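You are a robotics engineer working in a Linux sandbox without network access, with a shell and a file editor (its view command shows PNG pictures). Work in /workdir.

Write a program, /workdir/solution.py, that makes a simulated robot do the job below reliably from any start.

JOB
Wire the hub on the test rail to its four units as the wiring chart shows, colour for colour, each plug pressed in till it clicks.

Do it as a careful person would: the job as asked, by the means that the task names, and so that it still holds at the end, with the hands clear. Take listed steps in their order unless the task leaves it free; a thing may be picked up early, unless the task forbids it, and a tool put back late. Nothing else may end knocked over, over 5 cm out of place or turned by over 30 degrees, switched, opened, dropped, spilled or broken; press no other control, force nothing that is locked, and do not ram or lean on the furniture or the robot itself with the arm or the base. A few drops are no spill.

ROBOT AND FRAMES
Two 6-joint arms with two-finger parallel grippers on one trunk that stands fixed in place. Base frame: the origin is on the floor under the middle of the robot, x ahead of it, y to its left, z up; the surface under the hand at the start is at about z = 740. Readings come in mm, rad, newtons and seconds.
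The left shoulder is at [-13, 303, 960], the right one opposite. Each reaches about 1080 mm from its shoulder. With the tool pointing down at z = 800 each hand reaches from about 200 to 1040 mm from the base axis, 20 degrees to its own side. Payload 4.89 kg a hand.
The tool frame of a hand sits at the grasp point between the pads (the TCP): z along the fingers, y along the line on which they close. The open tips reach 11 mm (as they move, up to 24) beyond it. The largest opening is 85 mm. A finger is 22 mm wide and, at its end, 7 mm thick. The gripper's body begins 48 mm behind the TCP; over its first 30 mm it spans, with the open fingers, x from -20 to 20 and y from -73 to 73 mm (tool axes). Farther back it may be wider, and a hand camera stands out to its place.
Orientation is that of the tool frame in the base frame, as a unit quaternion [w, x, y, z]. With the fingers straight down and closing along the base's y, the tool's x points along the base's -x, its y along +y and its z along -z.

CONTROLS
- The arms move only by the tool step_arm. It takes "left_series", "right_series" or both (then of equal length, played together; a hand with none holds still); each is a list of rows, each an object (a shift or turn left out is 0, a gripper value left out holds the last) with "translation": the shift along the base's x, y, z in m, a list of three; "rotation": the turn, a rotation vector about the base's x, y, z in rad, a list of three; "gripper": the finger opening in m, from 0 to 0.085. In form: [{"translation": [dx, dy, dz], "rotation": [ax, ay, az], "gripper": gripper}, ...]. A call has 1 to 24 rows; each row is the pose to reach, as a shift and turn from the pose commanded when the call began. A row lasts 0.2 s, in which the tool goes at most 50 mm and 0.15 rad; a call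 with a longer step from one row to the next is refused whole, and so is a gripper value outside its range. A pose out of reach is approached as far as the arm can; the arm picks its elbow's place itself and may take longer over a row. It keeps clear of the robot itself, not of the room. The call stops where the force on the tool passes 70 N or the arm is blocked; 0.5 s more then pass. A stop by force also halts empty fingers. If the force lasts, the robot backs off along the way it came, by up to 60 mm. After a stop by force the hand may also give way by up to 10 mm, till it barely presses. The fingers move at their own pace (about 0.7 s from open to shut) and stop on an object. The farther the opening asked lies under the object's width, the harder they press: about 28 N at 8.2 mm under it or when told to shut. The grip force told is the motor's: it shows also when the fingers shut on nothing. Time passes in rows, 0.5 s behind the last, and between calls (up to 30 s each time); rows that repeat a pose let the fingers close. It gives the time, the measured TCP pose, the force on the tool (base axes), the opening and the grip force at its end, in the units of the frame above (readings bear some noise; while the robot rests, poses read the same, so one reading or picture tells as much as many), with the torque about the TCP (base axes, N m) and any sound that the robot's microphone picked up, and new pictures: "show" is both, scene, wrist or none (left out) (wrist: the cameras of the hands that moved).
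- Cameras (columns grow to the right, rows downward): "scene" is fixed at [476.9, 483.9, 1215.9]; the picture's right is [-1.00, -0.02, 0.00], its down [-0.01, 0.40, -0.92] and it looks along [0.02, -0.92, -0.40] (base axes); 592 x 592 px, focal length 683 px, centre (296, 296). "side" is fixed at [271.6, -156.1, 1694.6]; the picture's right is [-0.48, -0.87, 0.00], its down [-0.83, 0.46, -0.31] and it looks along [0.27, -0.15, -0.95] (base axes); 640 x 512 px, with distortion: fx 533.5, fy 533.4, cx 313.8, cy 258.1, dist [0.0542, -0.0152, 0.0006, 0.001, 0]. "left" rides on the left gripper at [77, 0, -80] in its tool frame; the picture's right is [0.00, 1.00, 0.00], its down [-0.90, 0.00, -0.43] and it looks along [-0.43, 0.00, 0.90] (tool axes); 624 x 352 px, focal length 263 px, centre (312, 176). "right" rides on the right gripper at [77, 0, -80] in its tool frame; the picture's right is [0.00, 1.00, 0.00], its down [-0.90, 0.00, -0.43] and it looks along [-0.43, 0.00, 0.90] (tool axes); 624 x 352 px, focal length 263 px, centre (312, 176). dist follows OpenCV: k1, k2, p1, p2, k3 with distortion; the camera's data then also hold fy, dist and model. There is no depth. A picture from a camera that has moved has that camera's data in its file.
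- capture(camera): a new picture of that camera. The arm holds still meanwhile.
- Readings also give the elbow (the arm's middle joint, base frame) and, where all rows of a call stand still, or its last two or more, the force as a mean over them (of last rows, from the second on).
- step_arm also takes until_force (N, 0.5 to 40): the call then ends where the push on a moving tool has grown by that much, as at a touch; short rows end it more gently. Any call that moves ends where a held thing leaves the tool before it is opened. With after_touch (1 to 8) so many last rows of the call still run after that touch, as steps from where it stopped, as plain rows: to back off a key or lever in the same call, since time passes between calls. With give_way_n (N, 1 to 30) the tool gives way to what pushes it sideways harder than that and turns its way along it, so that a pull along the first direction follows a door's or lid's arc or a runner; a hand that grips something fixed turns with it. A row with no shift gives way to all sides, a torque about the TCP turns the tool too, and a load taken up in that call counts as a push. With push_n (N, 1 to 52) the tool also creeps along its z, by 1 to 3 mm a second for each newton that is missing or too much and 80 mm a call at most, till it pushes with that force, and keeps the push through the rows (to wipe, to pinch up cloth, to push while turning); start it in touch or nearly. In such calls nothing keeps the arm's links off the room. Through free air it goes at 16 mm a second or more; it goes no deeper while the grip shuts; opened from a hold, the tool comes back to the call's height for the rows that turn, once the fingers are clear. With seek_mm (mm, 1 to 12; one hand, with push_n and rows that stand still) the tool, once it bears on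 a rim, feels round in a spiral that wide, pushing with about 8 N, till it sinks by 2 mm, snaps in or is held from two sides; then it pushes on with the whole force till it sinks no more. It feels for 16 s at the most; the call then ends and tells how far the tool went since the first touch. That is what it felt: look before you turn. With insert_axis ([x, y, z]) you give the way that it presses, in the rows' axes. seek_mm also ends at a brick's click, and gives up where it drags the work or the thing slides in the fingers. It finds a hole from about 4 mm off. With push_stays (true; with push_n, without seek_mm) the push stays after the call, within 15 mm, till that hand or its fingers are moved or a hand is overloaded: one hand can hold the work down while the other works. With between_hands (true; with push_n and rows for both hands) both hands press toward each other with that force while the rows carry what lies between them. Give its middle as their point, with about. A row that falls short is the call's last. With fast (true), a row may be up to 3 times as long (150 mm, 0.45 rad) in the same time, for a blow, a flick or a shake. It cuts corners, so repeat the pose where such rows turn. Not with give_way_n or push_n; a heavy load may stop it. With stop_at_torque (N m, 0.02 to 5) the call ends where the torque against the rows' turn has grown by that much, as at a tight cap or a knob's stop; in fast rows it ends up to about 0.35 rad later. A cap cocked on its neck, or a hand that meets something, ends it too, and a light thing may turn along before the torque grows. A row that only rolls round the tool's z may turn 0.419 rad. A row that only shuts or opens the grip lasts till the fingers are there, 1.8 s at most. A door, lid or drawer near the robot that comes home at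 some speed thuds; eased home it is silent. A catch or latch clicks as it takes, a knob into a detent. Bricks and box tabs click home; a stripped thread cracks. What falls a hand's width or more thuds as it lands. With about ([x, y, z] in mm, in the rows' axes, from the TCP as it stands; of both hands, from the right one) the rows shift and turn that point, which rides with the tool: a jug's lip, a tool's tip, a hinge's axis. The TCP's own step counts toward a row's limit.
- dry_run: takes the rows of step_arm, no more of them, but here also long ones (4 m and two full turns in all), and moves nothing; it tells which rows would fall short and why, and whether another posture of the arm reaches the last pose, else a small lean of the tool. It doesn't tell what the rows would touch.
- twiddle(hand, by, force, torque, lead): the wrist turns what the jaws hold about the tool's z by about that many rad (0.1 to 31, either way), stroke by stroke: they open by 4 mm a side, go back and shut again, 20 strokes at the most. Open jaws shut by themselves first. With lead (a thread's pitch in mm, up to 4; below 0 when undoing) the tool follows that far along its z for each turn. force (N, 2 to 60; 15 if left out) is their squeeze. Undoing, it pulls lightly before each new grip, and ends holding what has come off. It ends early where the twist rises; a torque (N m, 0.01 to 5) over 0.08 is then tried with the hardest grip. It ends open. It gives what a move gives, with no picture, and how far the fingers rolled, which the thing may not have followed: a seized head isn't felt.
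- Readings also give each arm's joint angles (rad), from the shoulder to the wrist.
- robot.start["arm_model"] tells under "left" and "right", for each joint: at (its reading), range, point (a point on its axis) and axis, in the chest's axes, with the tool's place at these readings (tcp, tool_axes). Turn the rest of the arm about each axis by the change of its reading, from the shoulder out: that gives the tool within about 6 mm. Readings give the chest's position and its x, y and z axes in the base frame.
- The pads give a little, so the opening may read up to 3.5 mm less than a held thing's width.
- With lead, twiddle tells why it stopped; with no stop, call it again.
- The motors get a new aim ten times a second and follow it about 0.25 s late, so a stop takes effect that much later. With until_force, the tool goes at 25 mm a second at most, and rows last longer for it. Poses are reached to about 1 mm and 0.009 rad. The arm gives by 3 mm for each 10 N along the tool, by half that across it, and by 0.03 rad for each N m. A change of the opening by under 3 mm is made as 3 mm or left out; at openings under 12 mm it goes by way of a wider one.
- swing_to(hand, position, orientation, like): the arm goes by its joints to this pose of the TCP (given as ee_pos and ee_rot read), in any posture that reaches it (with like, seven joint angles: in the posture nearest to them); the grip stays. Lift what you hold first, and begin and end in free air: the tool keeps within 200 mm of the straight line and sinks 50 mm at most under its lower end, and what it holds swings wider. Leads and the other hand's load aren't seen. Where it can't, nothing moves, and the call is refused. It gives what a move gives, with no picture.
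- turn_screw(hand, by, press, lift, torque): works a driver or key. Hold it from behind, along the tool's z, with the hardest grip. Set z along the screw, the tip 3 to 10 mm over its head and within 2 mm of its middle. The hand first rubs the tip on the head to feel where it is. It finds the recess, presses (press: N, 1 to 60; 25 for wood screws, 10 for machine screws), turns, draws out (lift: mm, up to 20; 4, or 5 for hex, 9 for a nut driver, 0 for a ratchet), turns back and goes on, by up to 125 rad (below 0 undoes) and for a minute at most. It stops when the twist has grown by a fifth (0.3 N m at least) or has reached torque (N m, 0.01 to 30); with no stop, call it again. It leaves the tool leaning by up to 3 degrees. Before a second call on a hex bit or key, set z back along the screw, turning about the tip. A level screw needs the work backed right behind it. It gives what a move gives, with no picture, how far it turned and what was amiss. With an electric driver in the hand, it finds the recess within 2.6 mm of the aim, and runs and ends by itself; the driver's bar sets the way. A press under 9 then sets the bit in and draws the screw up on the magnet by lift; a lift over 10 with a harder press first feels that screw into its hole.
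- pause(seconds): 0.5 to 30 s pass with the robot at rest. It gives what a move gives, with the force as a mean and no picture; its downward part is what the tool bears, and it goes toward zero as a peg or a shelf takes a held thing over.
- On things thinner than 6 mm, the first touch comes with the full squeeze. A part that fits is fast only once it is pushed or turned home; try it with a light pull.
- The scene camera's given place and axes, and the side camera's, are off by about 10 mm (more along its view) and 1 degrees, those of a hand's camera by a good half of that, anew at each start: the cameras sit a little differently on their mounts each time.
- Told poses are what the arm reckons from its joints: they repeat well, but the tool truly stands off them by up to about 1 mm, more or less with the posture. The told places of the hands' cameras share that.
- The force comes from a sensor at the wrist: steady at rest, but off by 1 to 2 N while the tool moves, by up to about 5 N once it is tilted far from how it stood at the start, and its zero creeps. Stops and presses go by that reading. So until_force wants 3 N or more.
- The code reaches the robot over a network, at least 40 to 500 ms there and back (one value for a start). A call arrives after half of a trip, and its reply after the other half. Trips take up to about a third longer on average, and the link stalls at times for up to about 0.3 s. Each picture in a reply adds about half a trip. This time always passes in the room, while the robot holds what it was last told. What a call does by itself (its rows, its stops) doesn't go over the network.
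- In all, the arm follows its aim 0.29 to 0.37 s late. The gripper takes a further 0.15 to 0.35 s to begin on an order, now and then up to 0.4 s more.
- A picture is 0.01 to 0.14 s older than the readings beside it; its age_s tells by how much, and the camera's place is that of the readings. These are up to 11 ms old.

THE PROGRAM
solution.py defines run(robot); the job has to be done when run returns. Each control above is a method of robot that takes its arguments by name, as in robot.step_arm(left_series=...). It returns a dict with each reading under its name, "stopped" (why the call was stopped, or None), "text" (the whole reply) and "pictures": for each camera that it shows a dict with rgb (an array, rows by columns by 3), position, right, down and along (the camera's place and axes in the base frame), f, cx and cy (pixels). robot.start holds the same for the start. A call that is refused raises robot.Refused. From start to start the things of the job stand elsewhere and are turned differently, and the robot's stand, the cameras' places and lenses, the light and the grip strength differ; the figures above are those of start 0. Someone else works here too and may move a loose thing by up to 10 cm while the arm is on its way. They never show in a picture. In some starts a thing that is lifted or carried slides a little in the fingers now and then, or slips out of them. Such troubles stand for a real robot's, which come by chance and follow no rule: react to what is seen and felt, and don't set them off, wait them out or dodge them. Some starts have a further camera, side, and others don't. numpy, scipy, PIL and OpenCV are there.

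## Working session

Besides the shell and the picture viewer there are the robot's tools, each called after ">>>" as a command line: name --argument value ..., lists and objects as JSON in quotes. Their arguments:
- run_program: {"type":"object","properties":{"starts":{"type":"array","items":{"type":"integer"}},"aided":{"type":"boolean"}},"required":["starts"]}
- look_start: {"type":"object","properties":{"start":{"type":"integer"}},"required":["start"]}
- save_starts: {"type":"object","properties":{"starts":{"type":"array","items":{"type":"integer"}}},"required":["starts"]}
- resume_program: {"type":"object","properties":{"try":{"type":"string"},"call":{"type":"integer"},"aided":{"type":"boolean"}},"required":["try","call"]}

Start 0 reads:
time_s: 0.0
left_ee_pos: [558.2, -47.6, 1047.5]
left_ee_rot: [0.0, 0.0, 1.0, 0.0]
left_ft_force: [0.0, 0.0, 0.0]
left_torque: [0.0, 0.0, 0.0]
left_grip_width: 85.2
left_gripper_force: 0.1
left_joint angles: [0.557, 0.443, 0.0, 1.267, 1.71, 1.571, 0.557]
left_elbow: [210.9, 317.9, 1343.9]
right_ee_pos: [384.0, -408.0, 1122.4]
right_ee_rot: [0.0, -0.001, 1.0, 0.001]
right_ft_force: [0.0, 0.0, 0.0]
right_torque: [0.0, 0.0, 0.0]
right_grip_width: 85.2
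right_gripper_force: 0.0
right_joint angles: [-0.391, -0.48, 0.0, 1.979, 1.501, 1.569, -0.391]
right_elbow: [-118.9, -339.0, 1337.0]
chest position: [-0.0, 0.1, 960.0]
chest axes: [[1.0, 0.0004, 0.0], [-0.0004, 1.0, 0.0], [0.0, 0.0, 1.0]]
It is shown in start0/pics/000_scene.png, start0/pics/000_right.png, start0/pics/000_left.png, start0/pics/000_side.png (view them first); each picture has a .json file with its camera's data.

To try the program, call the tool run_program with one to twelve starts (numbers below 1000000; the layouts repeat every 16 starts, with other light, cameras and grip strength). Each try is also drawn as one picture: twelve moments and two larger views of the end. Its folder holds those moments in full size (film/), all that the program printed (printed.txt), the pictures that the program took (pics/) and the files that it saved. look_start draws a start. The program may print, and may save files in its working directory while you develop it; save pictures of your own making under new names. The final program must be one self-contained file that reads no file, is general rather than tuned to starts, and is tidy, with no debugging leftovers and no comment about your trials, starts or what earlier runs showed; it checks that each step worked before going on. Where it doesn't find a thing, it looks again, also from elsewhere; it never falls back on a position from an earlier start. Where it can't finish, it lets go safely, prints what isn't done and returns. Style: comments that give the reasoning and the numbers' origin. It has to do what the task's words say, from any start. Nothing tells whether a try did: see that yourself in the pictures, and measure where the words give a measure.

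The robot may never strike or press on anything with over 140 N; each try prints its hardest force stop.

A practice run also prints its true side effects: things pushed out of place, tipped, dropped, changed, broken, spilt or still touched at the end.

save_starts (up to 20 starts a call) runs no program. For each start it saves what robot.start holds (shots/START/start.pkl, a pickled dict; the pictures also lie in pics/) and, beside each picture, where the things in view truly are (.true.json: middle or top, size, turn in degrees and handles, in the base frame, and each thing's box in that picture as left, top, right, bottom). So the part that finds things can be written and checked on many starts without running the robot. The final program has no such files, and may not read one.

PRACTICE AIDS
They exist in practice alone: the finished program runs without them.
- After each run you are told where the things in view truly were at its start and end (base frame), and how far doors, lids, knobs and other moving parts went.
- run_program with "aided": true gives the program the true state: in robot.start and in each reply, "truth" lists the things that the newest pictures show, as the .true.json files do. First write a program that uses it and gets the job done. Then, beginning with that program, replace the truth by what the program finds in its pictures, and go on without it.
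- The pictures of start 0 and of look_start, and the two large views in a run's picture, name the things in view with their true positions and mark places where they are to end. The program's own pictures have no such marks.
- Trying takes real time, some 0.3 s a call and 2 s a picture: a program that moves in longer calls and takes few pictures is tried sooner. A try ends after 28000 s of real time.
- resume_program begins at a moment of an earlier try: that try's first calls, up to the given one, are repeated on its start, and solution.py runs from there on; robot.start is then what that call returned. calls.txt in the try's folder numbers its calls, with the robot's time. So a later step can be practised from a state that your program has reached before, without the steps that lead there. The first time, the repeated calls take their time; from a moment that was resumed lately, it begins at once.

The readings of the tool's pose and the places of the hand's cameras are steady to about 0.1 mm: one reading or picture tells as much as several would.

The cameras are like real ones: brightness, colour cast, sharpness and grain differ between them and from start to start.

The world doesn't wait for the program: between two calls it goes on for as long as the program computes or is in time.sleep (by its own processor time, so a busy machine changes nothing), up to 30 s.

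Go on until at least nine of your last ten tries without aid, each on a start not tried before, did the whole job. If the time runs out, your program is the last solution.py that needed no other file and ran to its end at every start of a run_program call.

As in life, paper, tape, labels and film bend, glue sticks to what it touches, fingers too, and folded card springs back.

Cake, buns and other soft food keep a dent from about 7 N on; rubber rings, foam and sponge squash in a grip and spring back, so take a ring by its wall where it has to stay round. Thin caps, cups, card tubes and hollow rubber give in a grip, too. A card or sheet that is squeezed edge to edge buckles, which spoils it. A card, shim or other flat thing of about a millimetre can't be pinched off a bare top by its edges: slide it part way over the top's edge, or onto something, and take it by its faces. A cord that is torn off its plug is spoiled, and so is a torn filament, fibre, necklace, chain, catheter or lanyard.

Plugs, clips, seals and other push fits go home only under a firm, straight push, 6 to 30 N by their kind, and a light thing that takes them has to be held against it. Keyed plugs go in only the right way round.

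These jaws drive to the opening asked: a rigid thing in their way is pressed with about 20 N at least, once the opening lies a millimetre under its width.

```bash
cd /workdir; ls -laR . | head -50; for f in start0/pics/*.json; do echo $f; cat $f; echo; done; nproc; free -g; python3 -c "import cv2, scipy, numpy; print(cv2.__version__, scipy.__version__, numpy.__version__)"
```

```text
.:
total 16
drwxr-xr-x  4 agent agent 4096 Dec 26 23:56 .
drwxr-xr-x 22 root  root  4096 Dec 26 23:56 ..
drwxr-xr-x  2 agent agent 4096 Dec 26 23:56 pics
drwxr-xr-x  3 agent agent 4096 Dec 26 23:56 start0

./pics:
total 8
drwxr-xr-x 2 agent agent 4096 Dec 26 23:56 .
drwxr-xr-x 4 agent agent 4096 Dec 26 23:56 ..

./start0:
total 12
drwxr-xr-x 3 agent agent 4096 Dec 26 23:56 .
drwxr-xr-x 4 agent agent 4096 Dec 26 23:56 ..
drwxr-xr-x 2 agent agent 4096 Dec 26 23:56 pics

./start0/pics:
total 1472
drwxr-xr-x 2 agent agent   4096 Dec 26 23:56 .
drwxr-xr-x 3 agent agent   4096 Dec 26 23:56 ..
-rw-r--r-- 1 agent agent    192 Jan  1  1970 000_left.json
-rw-r--r-- 1 agent agent 315427 Jan  1  1970 000_left.png
-rw-r--r-- 1 agent agent    192 Jan  1  1970 000_right.json
-rw-r--r-- 1 agent agent 288565 Jan  1  1970 000_right.png
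-rw-r--r-- 1 agent agent    197 Jan  1  1970 000_scene.json
-rw-r--r-- 1 agent agent 449248 Jan  1  1970 000_scene.png
-rw-r--r-- 1 agent agent    274 Jan  1  1970 000_side.json
-rw-r--r-- 1 agent agent 418215 Jan  1  1970 000_side.png
start0/pics/000_left.json
{"position": [481.4, -47.9, 1126.6], "right": [0.0015, 1.0, 0.0002], "down": [0.903, -0.0014, 0.4296], "along": [0.4296, -0.0005, -0.903], "f": 263.2, "cx": 312.0, "cy": 176.0, "age_s": 0.056}
start0/pics/000_right.json
{"position": [306.5, -408.4, 1202.8], "right": [0.0001, 1.0, 0.001], "down": [0.9027, -0.0006, 0.4303], "along": [0.4303, 0.001, -0.9027], "f": 263.2, "cx": 312.0, "cy": 176.0, "age_s": 0.056}
start0/pics/000_scene.json
{"position": [476.9, 483.9, 1215.9], "right": [-0.9997, -0.0245, 0.0], "down": [-0.0098, 0.4003, -0.9163], "along": [0.0224, -0.9161, -0.4004], "f": 683.4, "cx": 296.0, "cy": 296.0, "age_s": 0.102}
start0/pics/000_side.json
{"position": [271.6, -156.1, 1694.6], "right": [-0.4848, -0.8746, 0.0], "down": [-0.8304, 0.4602, -0.3142], "along": [0.2748, -0.1523, -0.9494], "f": 533.5, "cx": 313.8, "cy": 258.1, "fy": 533.4, "dist": [0.0542, -0.0152, 0.0006, 0.001, 0], "model": "radial", "age_s": 0.07}
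2
               total        used        free      shared  buff/cache   available
Mem:               3           0           3           0           0           3
Swap:              0           0           0
4.12.0 1.16.1 2.3.5
```

View /workdir/start0/pics/000_scene.png

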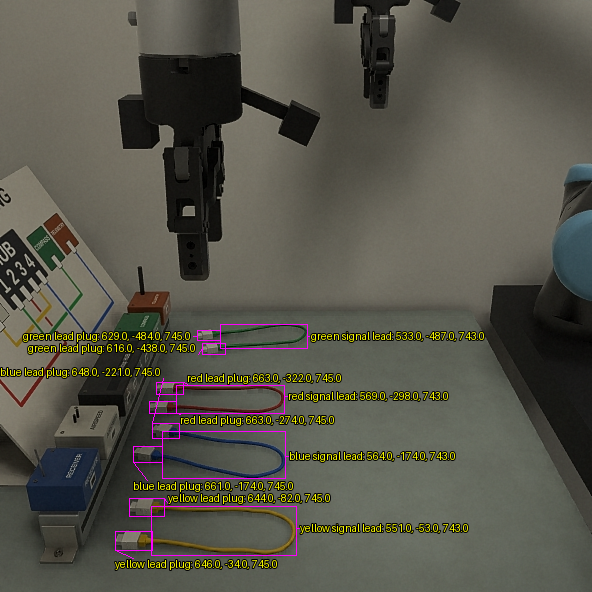

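View /workdir/start0/pics/000_right.png

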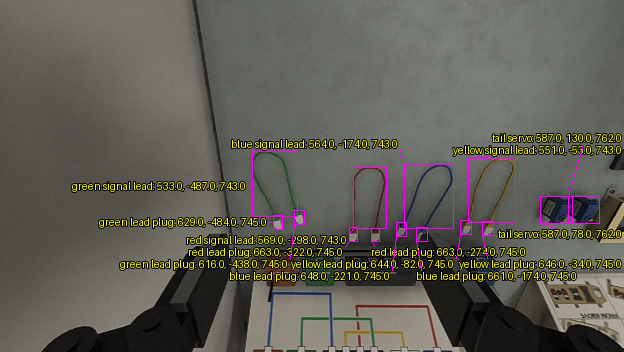

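View /workdir/start0/pics/000_left.png

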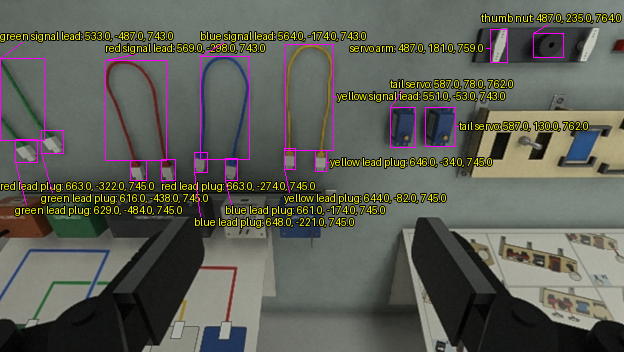

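View /workdir/start0/pics/000_side.png

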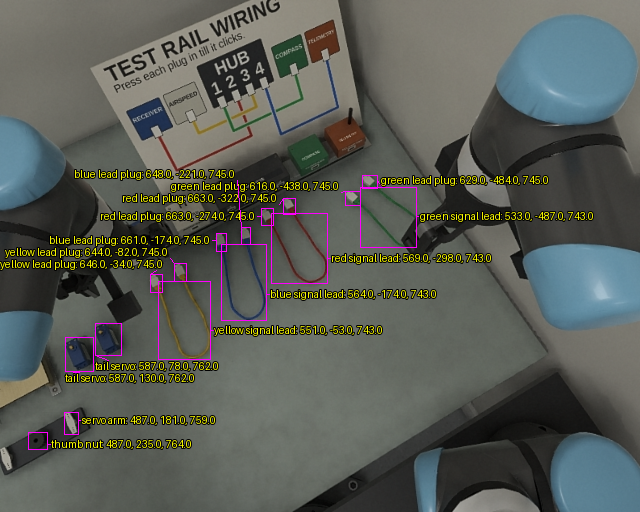

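>>> save_starts --starts '[0,1,2,3,4,5,6,7,8,9,10,11,12,13,14,15]'

```text
shots/0: start.pkl, pics/000_scene.true.json, pics/000_right.true.json, pics/000_left.true.json, pics/000_side.true.json
shots/1: start.pkl, pics/000_scene.true.json, pics/000_right.true.json, pics/000_left.true.json, pics/000_side.true.json
shots/2: start.pkl, pics/000_scene.true.json, pics/000_right.true.json, pics/000_left.true.json, pics/000_side.true.json
shots/3: start.pkl, pics/000_scene.true.json, pics/000_right.true.json, pics/000_left.true.json, pics/000_side.true.json
shots/4: start.pkl, pics/000_scene.true.json, pics/000_right.true.json, pics/000_left.true.json, pics/000_side.true.json
shots/5: start.pkl, pics/000_scene.true.json, pics/000_right.true.json, pics/000_left.true.json, pics/000_side.true.json
shots/6: start.pkl, pics/000_scene.true.json, pics/000_right.true.json, pics/000_left.true.json, pics/000_side.true.json
shots/7: start.pkl, pics/000_scene.true.json, pics/000_right.true.json, pics/000_left.true.json, pics/000_side.true.json
shots/8: start.pkl, pics/000_scene.true.json, pics/000_right.true.json, pics/000_left.true.json, pics/000_side.true.json
shots/9: start.pkl, pics/000_scene.true.json, pics/000_right.true.json, pics/000_left.true.json, pics/000_side.true.json
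shots/10: start.pkl, pics/000_scene.true.json, pics/000_right.true.json, pics/000_left.true.json, pics/000_side.true.json
shots/11: start.pkl, pics/000_scene.true.json, pics/000_right.true.json, pics/000_left.true.json, pics/000_side.true.json
shots/12: start.pkl, pics/000_scene.true.json, pics/000_right.true.json, pics/000_left.true.json, pics/000_side.true.json
shots/13: start.pkl, pics/000_scene.true.json, pics/000_right.true.json, pics/000_left.true.json, pics/000_side.true.json
shots/14: start.pkl, pics/000_scene.true.json, pics/000_right.true.json, pics/000_left.true.json, pics/000_side.true.json
shots/15: start.pkl, pics/000_scene.true.json, pics/000_right.true.json, pics/000_left.true.json, pics/000_side.true.json
```

```bash
cd /workdir; ls shots/0 shots/0/pics; cat shots/0/pics/000_side.true.json; echo; python3 -c "
import pickle
d=pickle.load(open('shots/0/start.pkl','rb'))
for k,v in d.items():
    if k=='pictures':
        for c,p in v.items(): print(c,{a:(b if a!='rgb' else b.shape) for a,b in p.items()})
    else: print(k,repr(v))
"
```

```text
shots/0:
pics
start.pkl

shots/0/pics:
000_left.json
000_left.png
000_left.true.json
000_right.json
000_right.png
000_right.true.json
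000_scene.json
000_scene.png
000_scene.true.json
000_side.json
000_side.png
000_side.true.json
{"time_s": 0.0, "things": [{"name": "red signal lead", "centre": [569.0, -298.0, 743.0], "corners": [[512.0, -278.0, 742.0], [512.0, -319.0, 742.0], [645.0, -322.0, 745.0], [645.0, -274.0, 745.0]], "top_z": 745.0, "box": [271, 213, 327, 283]}, {"name": "red lead plug", "centre": [663.0, -274.0, 745.0], "size": [15.0, 10.0, 30.0], "yaw": -90.0, "tilt": 90, "foot_top_z": [740.0, 750.0], "box": [261, 208, 273, 225]}, {"name": "red lead plug", "centre": [663.0, -322.0, 745.0], "size": [15.0, 10.0, 30.0], "yaw": -90.0, "tilt": 90, "foot_top_z": [740.0, 750.0], "box": [283, 198, 295, 214]}, {"name": "yellow signal lead", "centre": [551.0, -53.0, 743.0], "corners": [[492.0, -66.0, 742.0], [626.0, -81.0, 745.0], [628.0, -33.0, 745.0], [495.0, -28.0, 742.0]], "top_z": 745.0, "box": [158, 281, 210, 359]}, {"name": "yellow lead plug", "centre": [646.0, -34.0, 745.0], "size": [15.0, 10.0, 30.0], "yaw": -93.0, "tilt": 90, "foot_top_z": [740.0, 750.0], "box": [150, 274, 162, 292]}, {"name": "yellow lead plug", "centre": [644.0, -82.0, 745.0], "size": [15.0, 10.0, 30.0], "yaw": -93.0, "tilt": 90, "foot_top_z": [740.0, 750.0], "box": [174, 263, 186, 281]}, {"name": "green signal lead", "centre": [533.0, -487.0, 743.0], "corners": [[482.0, -473.0, 742.0], [482.0, -518.0, 742.0], [612.0, -489.0, 745.0], [599.0, -443.0, 745.0]], "top_z": 745.0, "box": [360, 187, 416, 247]}, {"name": "green lead plug", "centre": [616.0, -438.0, 745.0], "size": [15.0, 10.0, 30.0], "yaw": -73.0, "tilt": 90, "foot_top_z": [740.0, 750.0], "box": [345, 191, 360, 205]}, {"name": "green lead plug", "centre": [629.0, -484.0, 745.0], "size": [15.0, 10.0, 30.0], "yaw": -73.0, "tilt": 90, "foot_top_z": [740.0, 750.0], "box":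 [362, 175, 377, 188]}, {"name": "blue signal lead", "centre": [564.0, -174.0, 743.0], "corners": [[504.0, -179.0, 742.0], [631.0, -216.0, 745.0], [643.0, -170.0, 745.0], [512.0, -143.0, 742.0]], "top_z": 745.0, "box": [221, 244, 266, 320]}, {"name": "blue lead plug", "centre": [661.0, -174.0, 745.0], "size": [15.0, 10.0, 30.0], "yaw": -105.0, "tilt": 90, "foot_top_z": [740.0, 750.0], "box": [216, 233, 226, 251]}, {"name": "blue lead plug", "centre": [648.0, -221.0, 745.0], "size": [15.0, 10.0, 30.0], "yaw": -105.0, "tilt": 90, "foot_top_z": [740.0, 750.0], "box": [241, 227, 250, 244]}, {"name": "tail servo", "centre": [587.0, 78.0, 762.0], "size": [54.0, 20.0, 44.0], "yaw": 0.0, "tilt": 0, "foot_top_z": [740.0, 784.0], "box": [95, 323, 121, 355]}, {"name": "tail servo", "centre": [587.0, 130.0, 762.0], "size": [54.0, 20.0, 44.0], "yaw": 0.0, "tilt": 0, "foot_top_z": [740.0, 784.0], "box": [65, 337, 93, 371]}, {"name": "servo arm", "centre": [487.0, 181.0, 759.0], "size": [12.0, 36.0, 10.0], "yaw": -90.0, "tilt": 0, "foot_top_z": [754.0, 764.0], "box": [64, 412, 78, 434]}, {"name": "thumb nut", "centre": [487.0, 235.0, 764.0], "size": [25.0, 25.0, 20.0], "yaw": -90.0, "tilt": 0, "foot_top_z": [754.0, 774.0], "box": [28, 432, 47, 449]}]}
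stopped None
text 'time_s: 0.0\nleft_ee_pos: [558.2, -47.6, 1047.5]\nleft_ee_rot: [0.0, 0.0, 1.0, 0.0]\nleft_ft_force: [0.0, 0.0, 0.0]\nleft_torque: [0.0, 0.0, 0.0]\nleft_grip_width: 85.2\nleft_gripper_force: 0.1\nleft_joint angles: [0.557, 0.443, 0.0, 1.267, 1.71, 1.571, 0.557]\nleft_elbow: [210.9, 317.9, 1343.9]\nright_ee_pos: [384.0, -408.0, 1122.4]\nright_ee_rot: [0.0, -0.001, 1.0, 0.001]\nright_ft_force: [0.0, 0.0, 0.0]\nright_torque: [0.0, 0.0, 0.0]\nright_grip_width: 85.2\nright_gripper_force: 0.0\nright_joint angles: [-0.391, -0.48, 0.0, 1.979, 1.501, 1.569, -0.391]\nright_elbow: [-118.9, -339.0, 1337.0]\nchest position: [-0.0, 0.1, 960.0]\nchest axes: [[1.0, 0.0004, 0.0], [-0.0004, 1.0, 0.0], [0.0, 0.0, 1.0]]'
time_s 0.0
left_ee_pos [558.2, -47.6, 1047.5]
left_ee_rot [0.0, 0.0, 1.0, 0.0]
left_ft_force [0.0, 0.0, 0.0]
left_torque [0.0, 0.0, 0.0]
left_grip_width 85.2
left_gripper_force 0.1
left_joint angles [0.557, 0.443, 0.0, 1.267, 1.71, 1.571, 0.557]
left_elbow [210.9, 317.9, 1343.9]
right_ee_pos [384.0, -408.0, 1122.4]
right_ee_rot [0.0, -0.001, 1.0, 0.001]
right_ft_force [0.0, 0.0, 0.0]
right_torque [0.0, 0.0, 0.0]
right_grip_width 85.2
right_gripper_force 0.0
right_joint angles [-0.391, -0.48, 0.0, 1.979, 1.501, 1.569, -0.391]
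right_elbow [-118.9, -339.0, 1337.0]
chest position [-0.0, 0.1, 960.0]
chest axes [[1.0, 0.0004, 0.0], [-0.0004, 1.0, 0.0], [0.0, 0.0, 1.0]]
scene {'position': array([ 476.9,  483.9, 1215.9]), 'right': array([-0.9997, -0.0245,  0.    ]), 'down': array([-0.0098,  0.4003, -0.9163]), 'along': array([ 0.0224, -0.9161, -0.4004]), 'f': 683.4, 'cx': 296.0, 'cy': 296.0, 'age_s': 0.102, 'rgb': (592, 592, 3)}
right {'position': array([ 306.5, -408.4, 1202.8]), 'right': array([1.e-04, 1.e+00, 1.e-03]), 'down': array([ 9.027e-01, -6.000e-04,  4.303e-01]), 'along': array([ 0.4303,  0.001 , -0.9027]), 'f': 263.2, 'cx': 312.0, 'cy': 176.0, 'age_s': 0.056, 'rgb': (352, 624, 3)}
left {'position': array([ 481.4,  -47.9, 1126.6]), 'right': array([1.5e-03, 1.0e+00, 2.0e-04]), 'down': array([ 0.903 , -0.0014,  0.4296]), 'along': array([ 4.296e-01, -5.000e-04, -9.030e-01]), 'f': 263.2, 'cx': 312.0, 'cy': 176.0, 'age_s': 0.056, 'rgb': (352, 624, 3)}
side {'position': array([ 271.6, -156.1, 1694.6]), 'right': array([-0.4848, -0.8746,  0.    ]), 'down': array([-0.8304,  0.4602, -0.3142]), 'along': array([ 0.2748, -0.1523, -0.9494]), 'f': 533.5, 'cx': 313.8, 'cy': 258.1, 'fy': 533.4, 'dist': array([ 0.0542, -0.0152,  0.0006,  0.001 ,  0.    ]), 'model': 'radial', 'age_s': 0.07, 'rgb': (512, 640, 3)}
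arm_model {'left': {'at': [0.55693, 0.44279, 0.0, 1.26798, 1.71077, 1.5708, 0.55624], 'range': [[-2.96706, 2.96706], [-1.65806, 1.95477], [0.0, 0.0], [0.03491, 2.86234], [-1.15192, 4.76475], [-2.96706, 2.96706], [-3.05433, 3.05433]], 'point': [[60.0, 420.0, 0.0], [-12.9, 302.9, 0.0], [-12.9, 302.9, 0.0], [210.9, 317.8, 384.0], [540.4, 112.6, 329.3], [473.3, 4.8, 329.3], [558.2, -48.0, 229.3]], 'axis': [[0.0, 0.0, -1.0], [0.5286, 0.8489, 0.0], [0.0, 0.0, 0.0], [0.5286, 0.8489, 0.0], [-0.5286, -0.8489, 0.0], [0.8489, -0.5286, 0.0], [0.0, 0.0, 1.0]], 'slides': [False, False, False, False, False, False, False], 'tcp': [558.2, -48.0, 87.3], 'tool_axes': [[-1.0, 0.0006, 0.0], [0.0006, 1.0, 0.0], [0.0, 0.0, -1.0]]}, 'right': {'at': [-0.39078, -0.47962, 0.0, 1.9799, 1.50029, 1.56957, -0.39148], 'range': [[-2.96706, 2.96706], [-1.65806, 1.95477], [0.0, 0.0], [0.03491, 2.86234], [-1.15192, 4.76475], [-2.96706, 2.96706], [-3.05433, 3.05433]], 'point': [[60.0, -420.0, 0.0], [112.6, -292.4, 0.0], [112.6, -292.4, 0.0], [-118.7, -338.8, 377.0], [242.9, -487.8, 404.6], [291.3, -370.4, 404.6], [383.8, -408.4, 304.7]], 'axis': [[0.0, 0.0, 1.0], [0.381, 0.9246, 0.0], [0.0, 0.0, 0.0], [0.381, 0.9246, 0.0], [-0.381, -0.9246, 0.0], [-0.9246, 0.381, 0.0], [0.0005, 0.0011, -1.0]], 'slides': [False, False, False, False, False, False, False], 'tcp': [383.8, -408.2, 162.6], 'tool_axes': [[-1.0, -0.0006, -0.0005], [-0.0006, 1.0, 0.0011], [0.0005, 0.0011, -1.0]]}}
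```

```bash
cd /workdir; mkdir -p v; python3 -c "
import pickle,numpy as np,cv2
for cam in ['scene','side','left','right']:
    ims=[]
    for s in range(16):
        d=pickle.load(open(f'shots/{s}/start.pkl','rb'))
        p=d['pictures'].get(cam)
        if p is None: im=np.zeros((400,480,3),np.uint8)
        else:
            im=p['rgb']; print(s,cam,im.shape,np.round(p['position']),p['f'])
            im=cv2.resize(im,(480,int(480*im.shape[0]/im.shape[1])),interpolation=cv2.INTER_AREA)
        H={'scene':480,'side':400,'left':300,'right':300}[cam]
        o=np.zeros((H,480,3),np.uint8); h=min(H,im.shape[0]); o[:h]=im[:h]
        cv2.putText(o,str(s),(5,25),0,0.8,(255,255,0),2)
        ims.append(o)
    g=np.vstack([np.hstack(ims[i*4:i*4+4]) for i in range(4)])
    cv2.imwrite(f'v/all_{cam}.png',g[...,::-1])
for s in range(16):
    d=pickle.load(open(f'shots/{s}/start.pkl','rb'))
    print(s,d['left_ee_pos'],d['right_ee_pos'],d['left_ee_rot'],d['right_ee_rot'],d['chest position'])
"
```

```text
0 scene (592, 592, 3) [ 477.  484. 1216.] 683.4
1 scene (592, 592, 3) [ 292.  476. 1199.] 627.9
2 scene (592, 592, 3) [ 221.  398. 1185.] 655.2
3 scene (592, 592, 3) [  33.  707. 1298.] 813.3
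4 scene (592, 592, 3) [  -4.  -32. 1492.] 258.2
5 scene (592, 592, 3) [ 560.  471. 1227.] 636.0
6 scene (592, 592, 3) [  -5.  -32. 1491.] 232.5
7 scene (592, 592, 3) [ 366.  475. 1214.] 664.3
8 scene (592, 592, 3) [ 206.  469. 1200.] 583.9
9 scene (592, 592, 3) [ 132.  772. 1206.] 813.3
10 scene (592, 592, 3) [ 314.  464. 1114.] 629.3
11 scene (592, 592, 3) [ 442.  515. 1082.] 598.3
12 scene (592, 592, 3) [ 290.  428. 1251.] 633.5
13 scene (592, 592, 3) [ 151. 1103. 1532.] 813.3
14 scene (592, 592, 3) [ 242.  458. 1079.] 650.7
15 scene (592, 592, 3) [ 564.  516. 1111.] 663.1
0 side (512, 640, 3) [ 272. -156. 1695.] 533.5
1 side (512, 640, 3) [ 622. -330. 1739.] 561.8
2 side (512, 640, 3) [ 352. -227. 1691.] 518.2
3 side (512, 640, 3) [ 321. -243. 1707.] 589.9
4 side (512, 640, 3) [ 285.  466. 1128.] 684.1
5 side (512, 640, 3) [ 272. -156. 1668.] 517.6
6 side (512, 640, 3) [ 322.  491. 1203.] 684.1
7 side (512, 640, 3) [ 324. -282. 1682.] 559.4
8 side (512, 640, 3) [ 334. -354. 1732.] 566.6
9 side (512, 640, 3) [ 412. -113. 1722.] 551.6
10 side (512, 640, 3) [ 383. -115. 1689.] 547.3
11 side (512, 640, 3) [ 351. -142. 1691.] 519.0
12 side (512, 640, 3) [ 587. -380. 1731.] 592.5
13 side (512, 640, 3) [ 322. -290. 1694.] 569.5
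14 side (512, 640, 3) [ 296. -179. 1682.] 517.0
15 side (512, 640, 3) [ 308. -209. 1701.] 558.5
0 left (352, 624, 3) [ 481.  -48. 1127.] 263.2
1 left (352, 624, 3) [ 397.  -24. 1194.] 263.2
2 left (352, 624, 3) [ 396.  -42. 1194.] 263.2
3 left (352, 624, 3) [ 483.  -23. 1165.] 263.2
4 left (352, 624, 3) [ 397.  -24. 1201.] 263.2
5 left (352, 624, 3) [ 484.   -2. 1150.] 263.2
6 left (352, 624, 3) [ 483.   19. 1153.] 263.2
7 left (352, 624, 3) [ 483.   30. 1160.] 263.2
8 left (352, 624, 3) [ 484.    2. 1166.] 263.2
9 left (352, 624, 3) [ 396.   39. 1194.] 263.2
10 left (352, 624, 3) [ 482.  -32. 1112.] 263.2
11 left (352, 624, 3) [ 484.    4. 1145.] 263.2
12 left (352, 624, 3) [ 395.  -42. 1192.] 263.2
13 left (352, 624, 3) [ 483.  -23. 1114.] 263.2
14 left (352, 624, 3) [ 484.  -16. 1132.] 263.2
15 left (352, 624, 3) [ 483.  -18. 1134.] 263.2
0 right (352, 624, 3) [ 306. -408. 1203.] 263.2
1 right (352, 624, 3) [ 263. -446. 1168.] 263.2
2 right (352, 624, 3) [ 324. -391. 1198.] 263.2
3 right (352, 624, 3) [ 318. -457. 1127.] 263.2
4 right (352, 624, 3) [ 266. -444. 1149.] 263.2
5 right (352, 624, 3) [ 310. -406. 1155.] 263.2
6 right (352, 624, 3) [ 275. -436. 1138.] 263.2
7 right (352, 624, 3) [ 301. -415. 1148.] 263.2
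8 right (352, 624, 3) [ 264. -444. 1163.] 263.2
9 right (352, 624, 3) [ 294. -419. 1114.] 263.2
10 right (352, 624, 3) [ 299. -416. 1194.] 263.2
11 right (352, 624, 3) [ 351. -438. 1200.] 263.2
12 right (352, 624, 3) [ 306. -466. 1141.] 263.2
13 right (352, 624, 3) [ 300. -415. 1151.] 263.2
14 right (352, 624, 3) [ 280. -433. 1193.] 263.2
15 right (352, 624, 3) [ 309. -408. 1179.] 263.2
0 [558.2, -47.6, 1047.5] [384.0, -408.0, 1122.4] [0.0, 0.0, 1.0, 0.0] [0.0, -0.001, 1.0, 0.001] [-0.0, 0.1, 960.0]
1 [474.0, -24.4, 1114.5] [340.3, -445.7, 1087.2] [0.0, -0.001, 1.0, -0.001] [0.001, -0.001, 1.0, -0.002] [0.1, -0.1, 960.1]
2 [472.6, -41.9, 1114.9] [400.7, -391.4, 1117.9] [0.0, 0.0, 1.0, 0.0] [0.0, 0.0, 1.0, 0.0] [-0.2, 0.1, 960.0]
3 [560.2, -22.5, 1085.9] [395.8, -457.2, 1046.9] [0.0, 0.0, 1.0, 0.0] [0.0, 0.0, 1.0, -0.001] [-0.1, -0.0, 960.0]
4 [473.6, -23.9, 1121.8] [343.1, -443.8, 1068.6] [0.0, 0.0, 1.0, 0.0] [0.001, -0.001, 1.0, -0.002] [-0.2, 0.0, 960.1]
5 [560.5, -2.0, 1071.0] [386.7, -405.2, 1074.1] [0.0, 0.0, 1.0, 0.0] [-0.001, 0.0, 1.0, 0.001] [0.1, 0.0, 959.9]
6 [560.5, 18.5, 1073.7] [351.7, -436.4, 1057.3] [0.0, 0.0, 1.0, 0.0] [0.0, 0.0, 1.0, 0.0] [-0.0, -0.0, 959.9]
7 [559.9, 29.8, 1080.7] [376.9, -415.3, 1067.9] [0.0, 0.0, 1.0, 0.0] [0.0, 0.0, 1.0, -0.001] [0.1, -0.0, 960.0]
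8 [560.3, 2.5, 1086.9] [341.7, -444.6, 1082.5] [0.0, -0.002, 1.0, 0.0] [0.001, -0.001, 1.0, -0.002] [-0.1, -0.1, 960.0]
9 [472.6, 38.7, 1114.3] [371.3, -419.8, 1033.5] [0.0, -0.001, 1.0, -0.001] [-0.001, 0.004, 1.0, 0.001] [-0.1, 0.0, 959.9]
10 [559.4, -32.3, 1032.6] [376.4, -415.3, 1113.9] [0.0, 0.0, 1.0, 0.0] [0.0, -0.001, 1.0, -0.001] [0.2, 0.1, 960.0]
11 [560.8, 4.2, 1065.9] [427.9, -437.9, 1120.0] [0.0, -0.001, 1.0, 0.0] [0.001, -0.001, 1.0, 0.0] [-0.1, -0.0, 960.1]
12 [472.0, -42.2, 1112.4] [382.6, -466.1, 1060.5] [0.0, 0.0, 1.0, 0.0] [-0.001, 0.0, 1.0, 0.0] [0.0, -0.1, 959.9]
13 [560.1, -22.3, 1035.3] [376.5, -414.7, 1070.3] [0.0, 0.0, 1.0, 0.0] [0.0, -0.001, 1.0, 0.001] [-0.1, 0.0, 959.8]
14 [560.7, -16.7, 1052.1] [356.6, -432.4, 1112.9] [0.0, -0.001, 1.0, 0.0] [-0.001, 0.0, 1.0, 0.0] [0.0, -0.0, 960.2]
15 [560.1, -18.4, 1054.2] [385.3, -407.0, 1098.5] [0.0, 0.0, 1.0, 0.0] [0.0, 0.0, 1.0, 0.0] [0.2, -0.1, 959.9]
```

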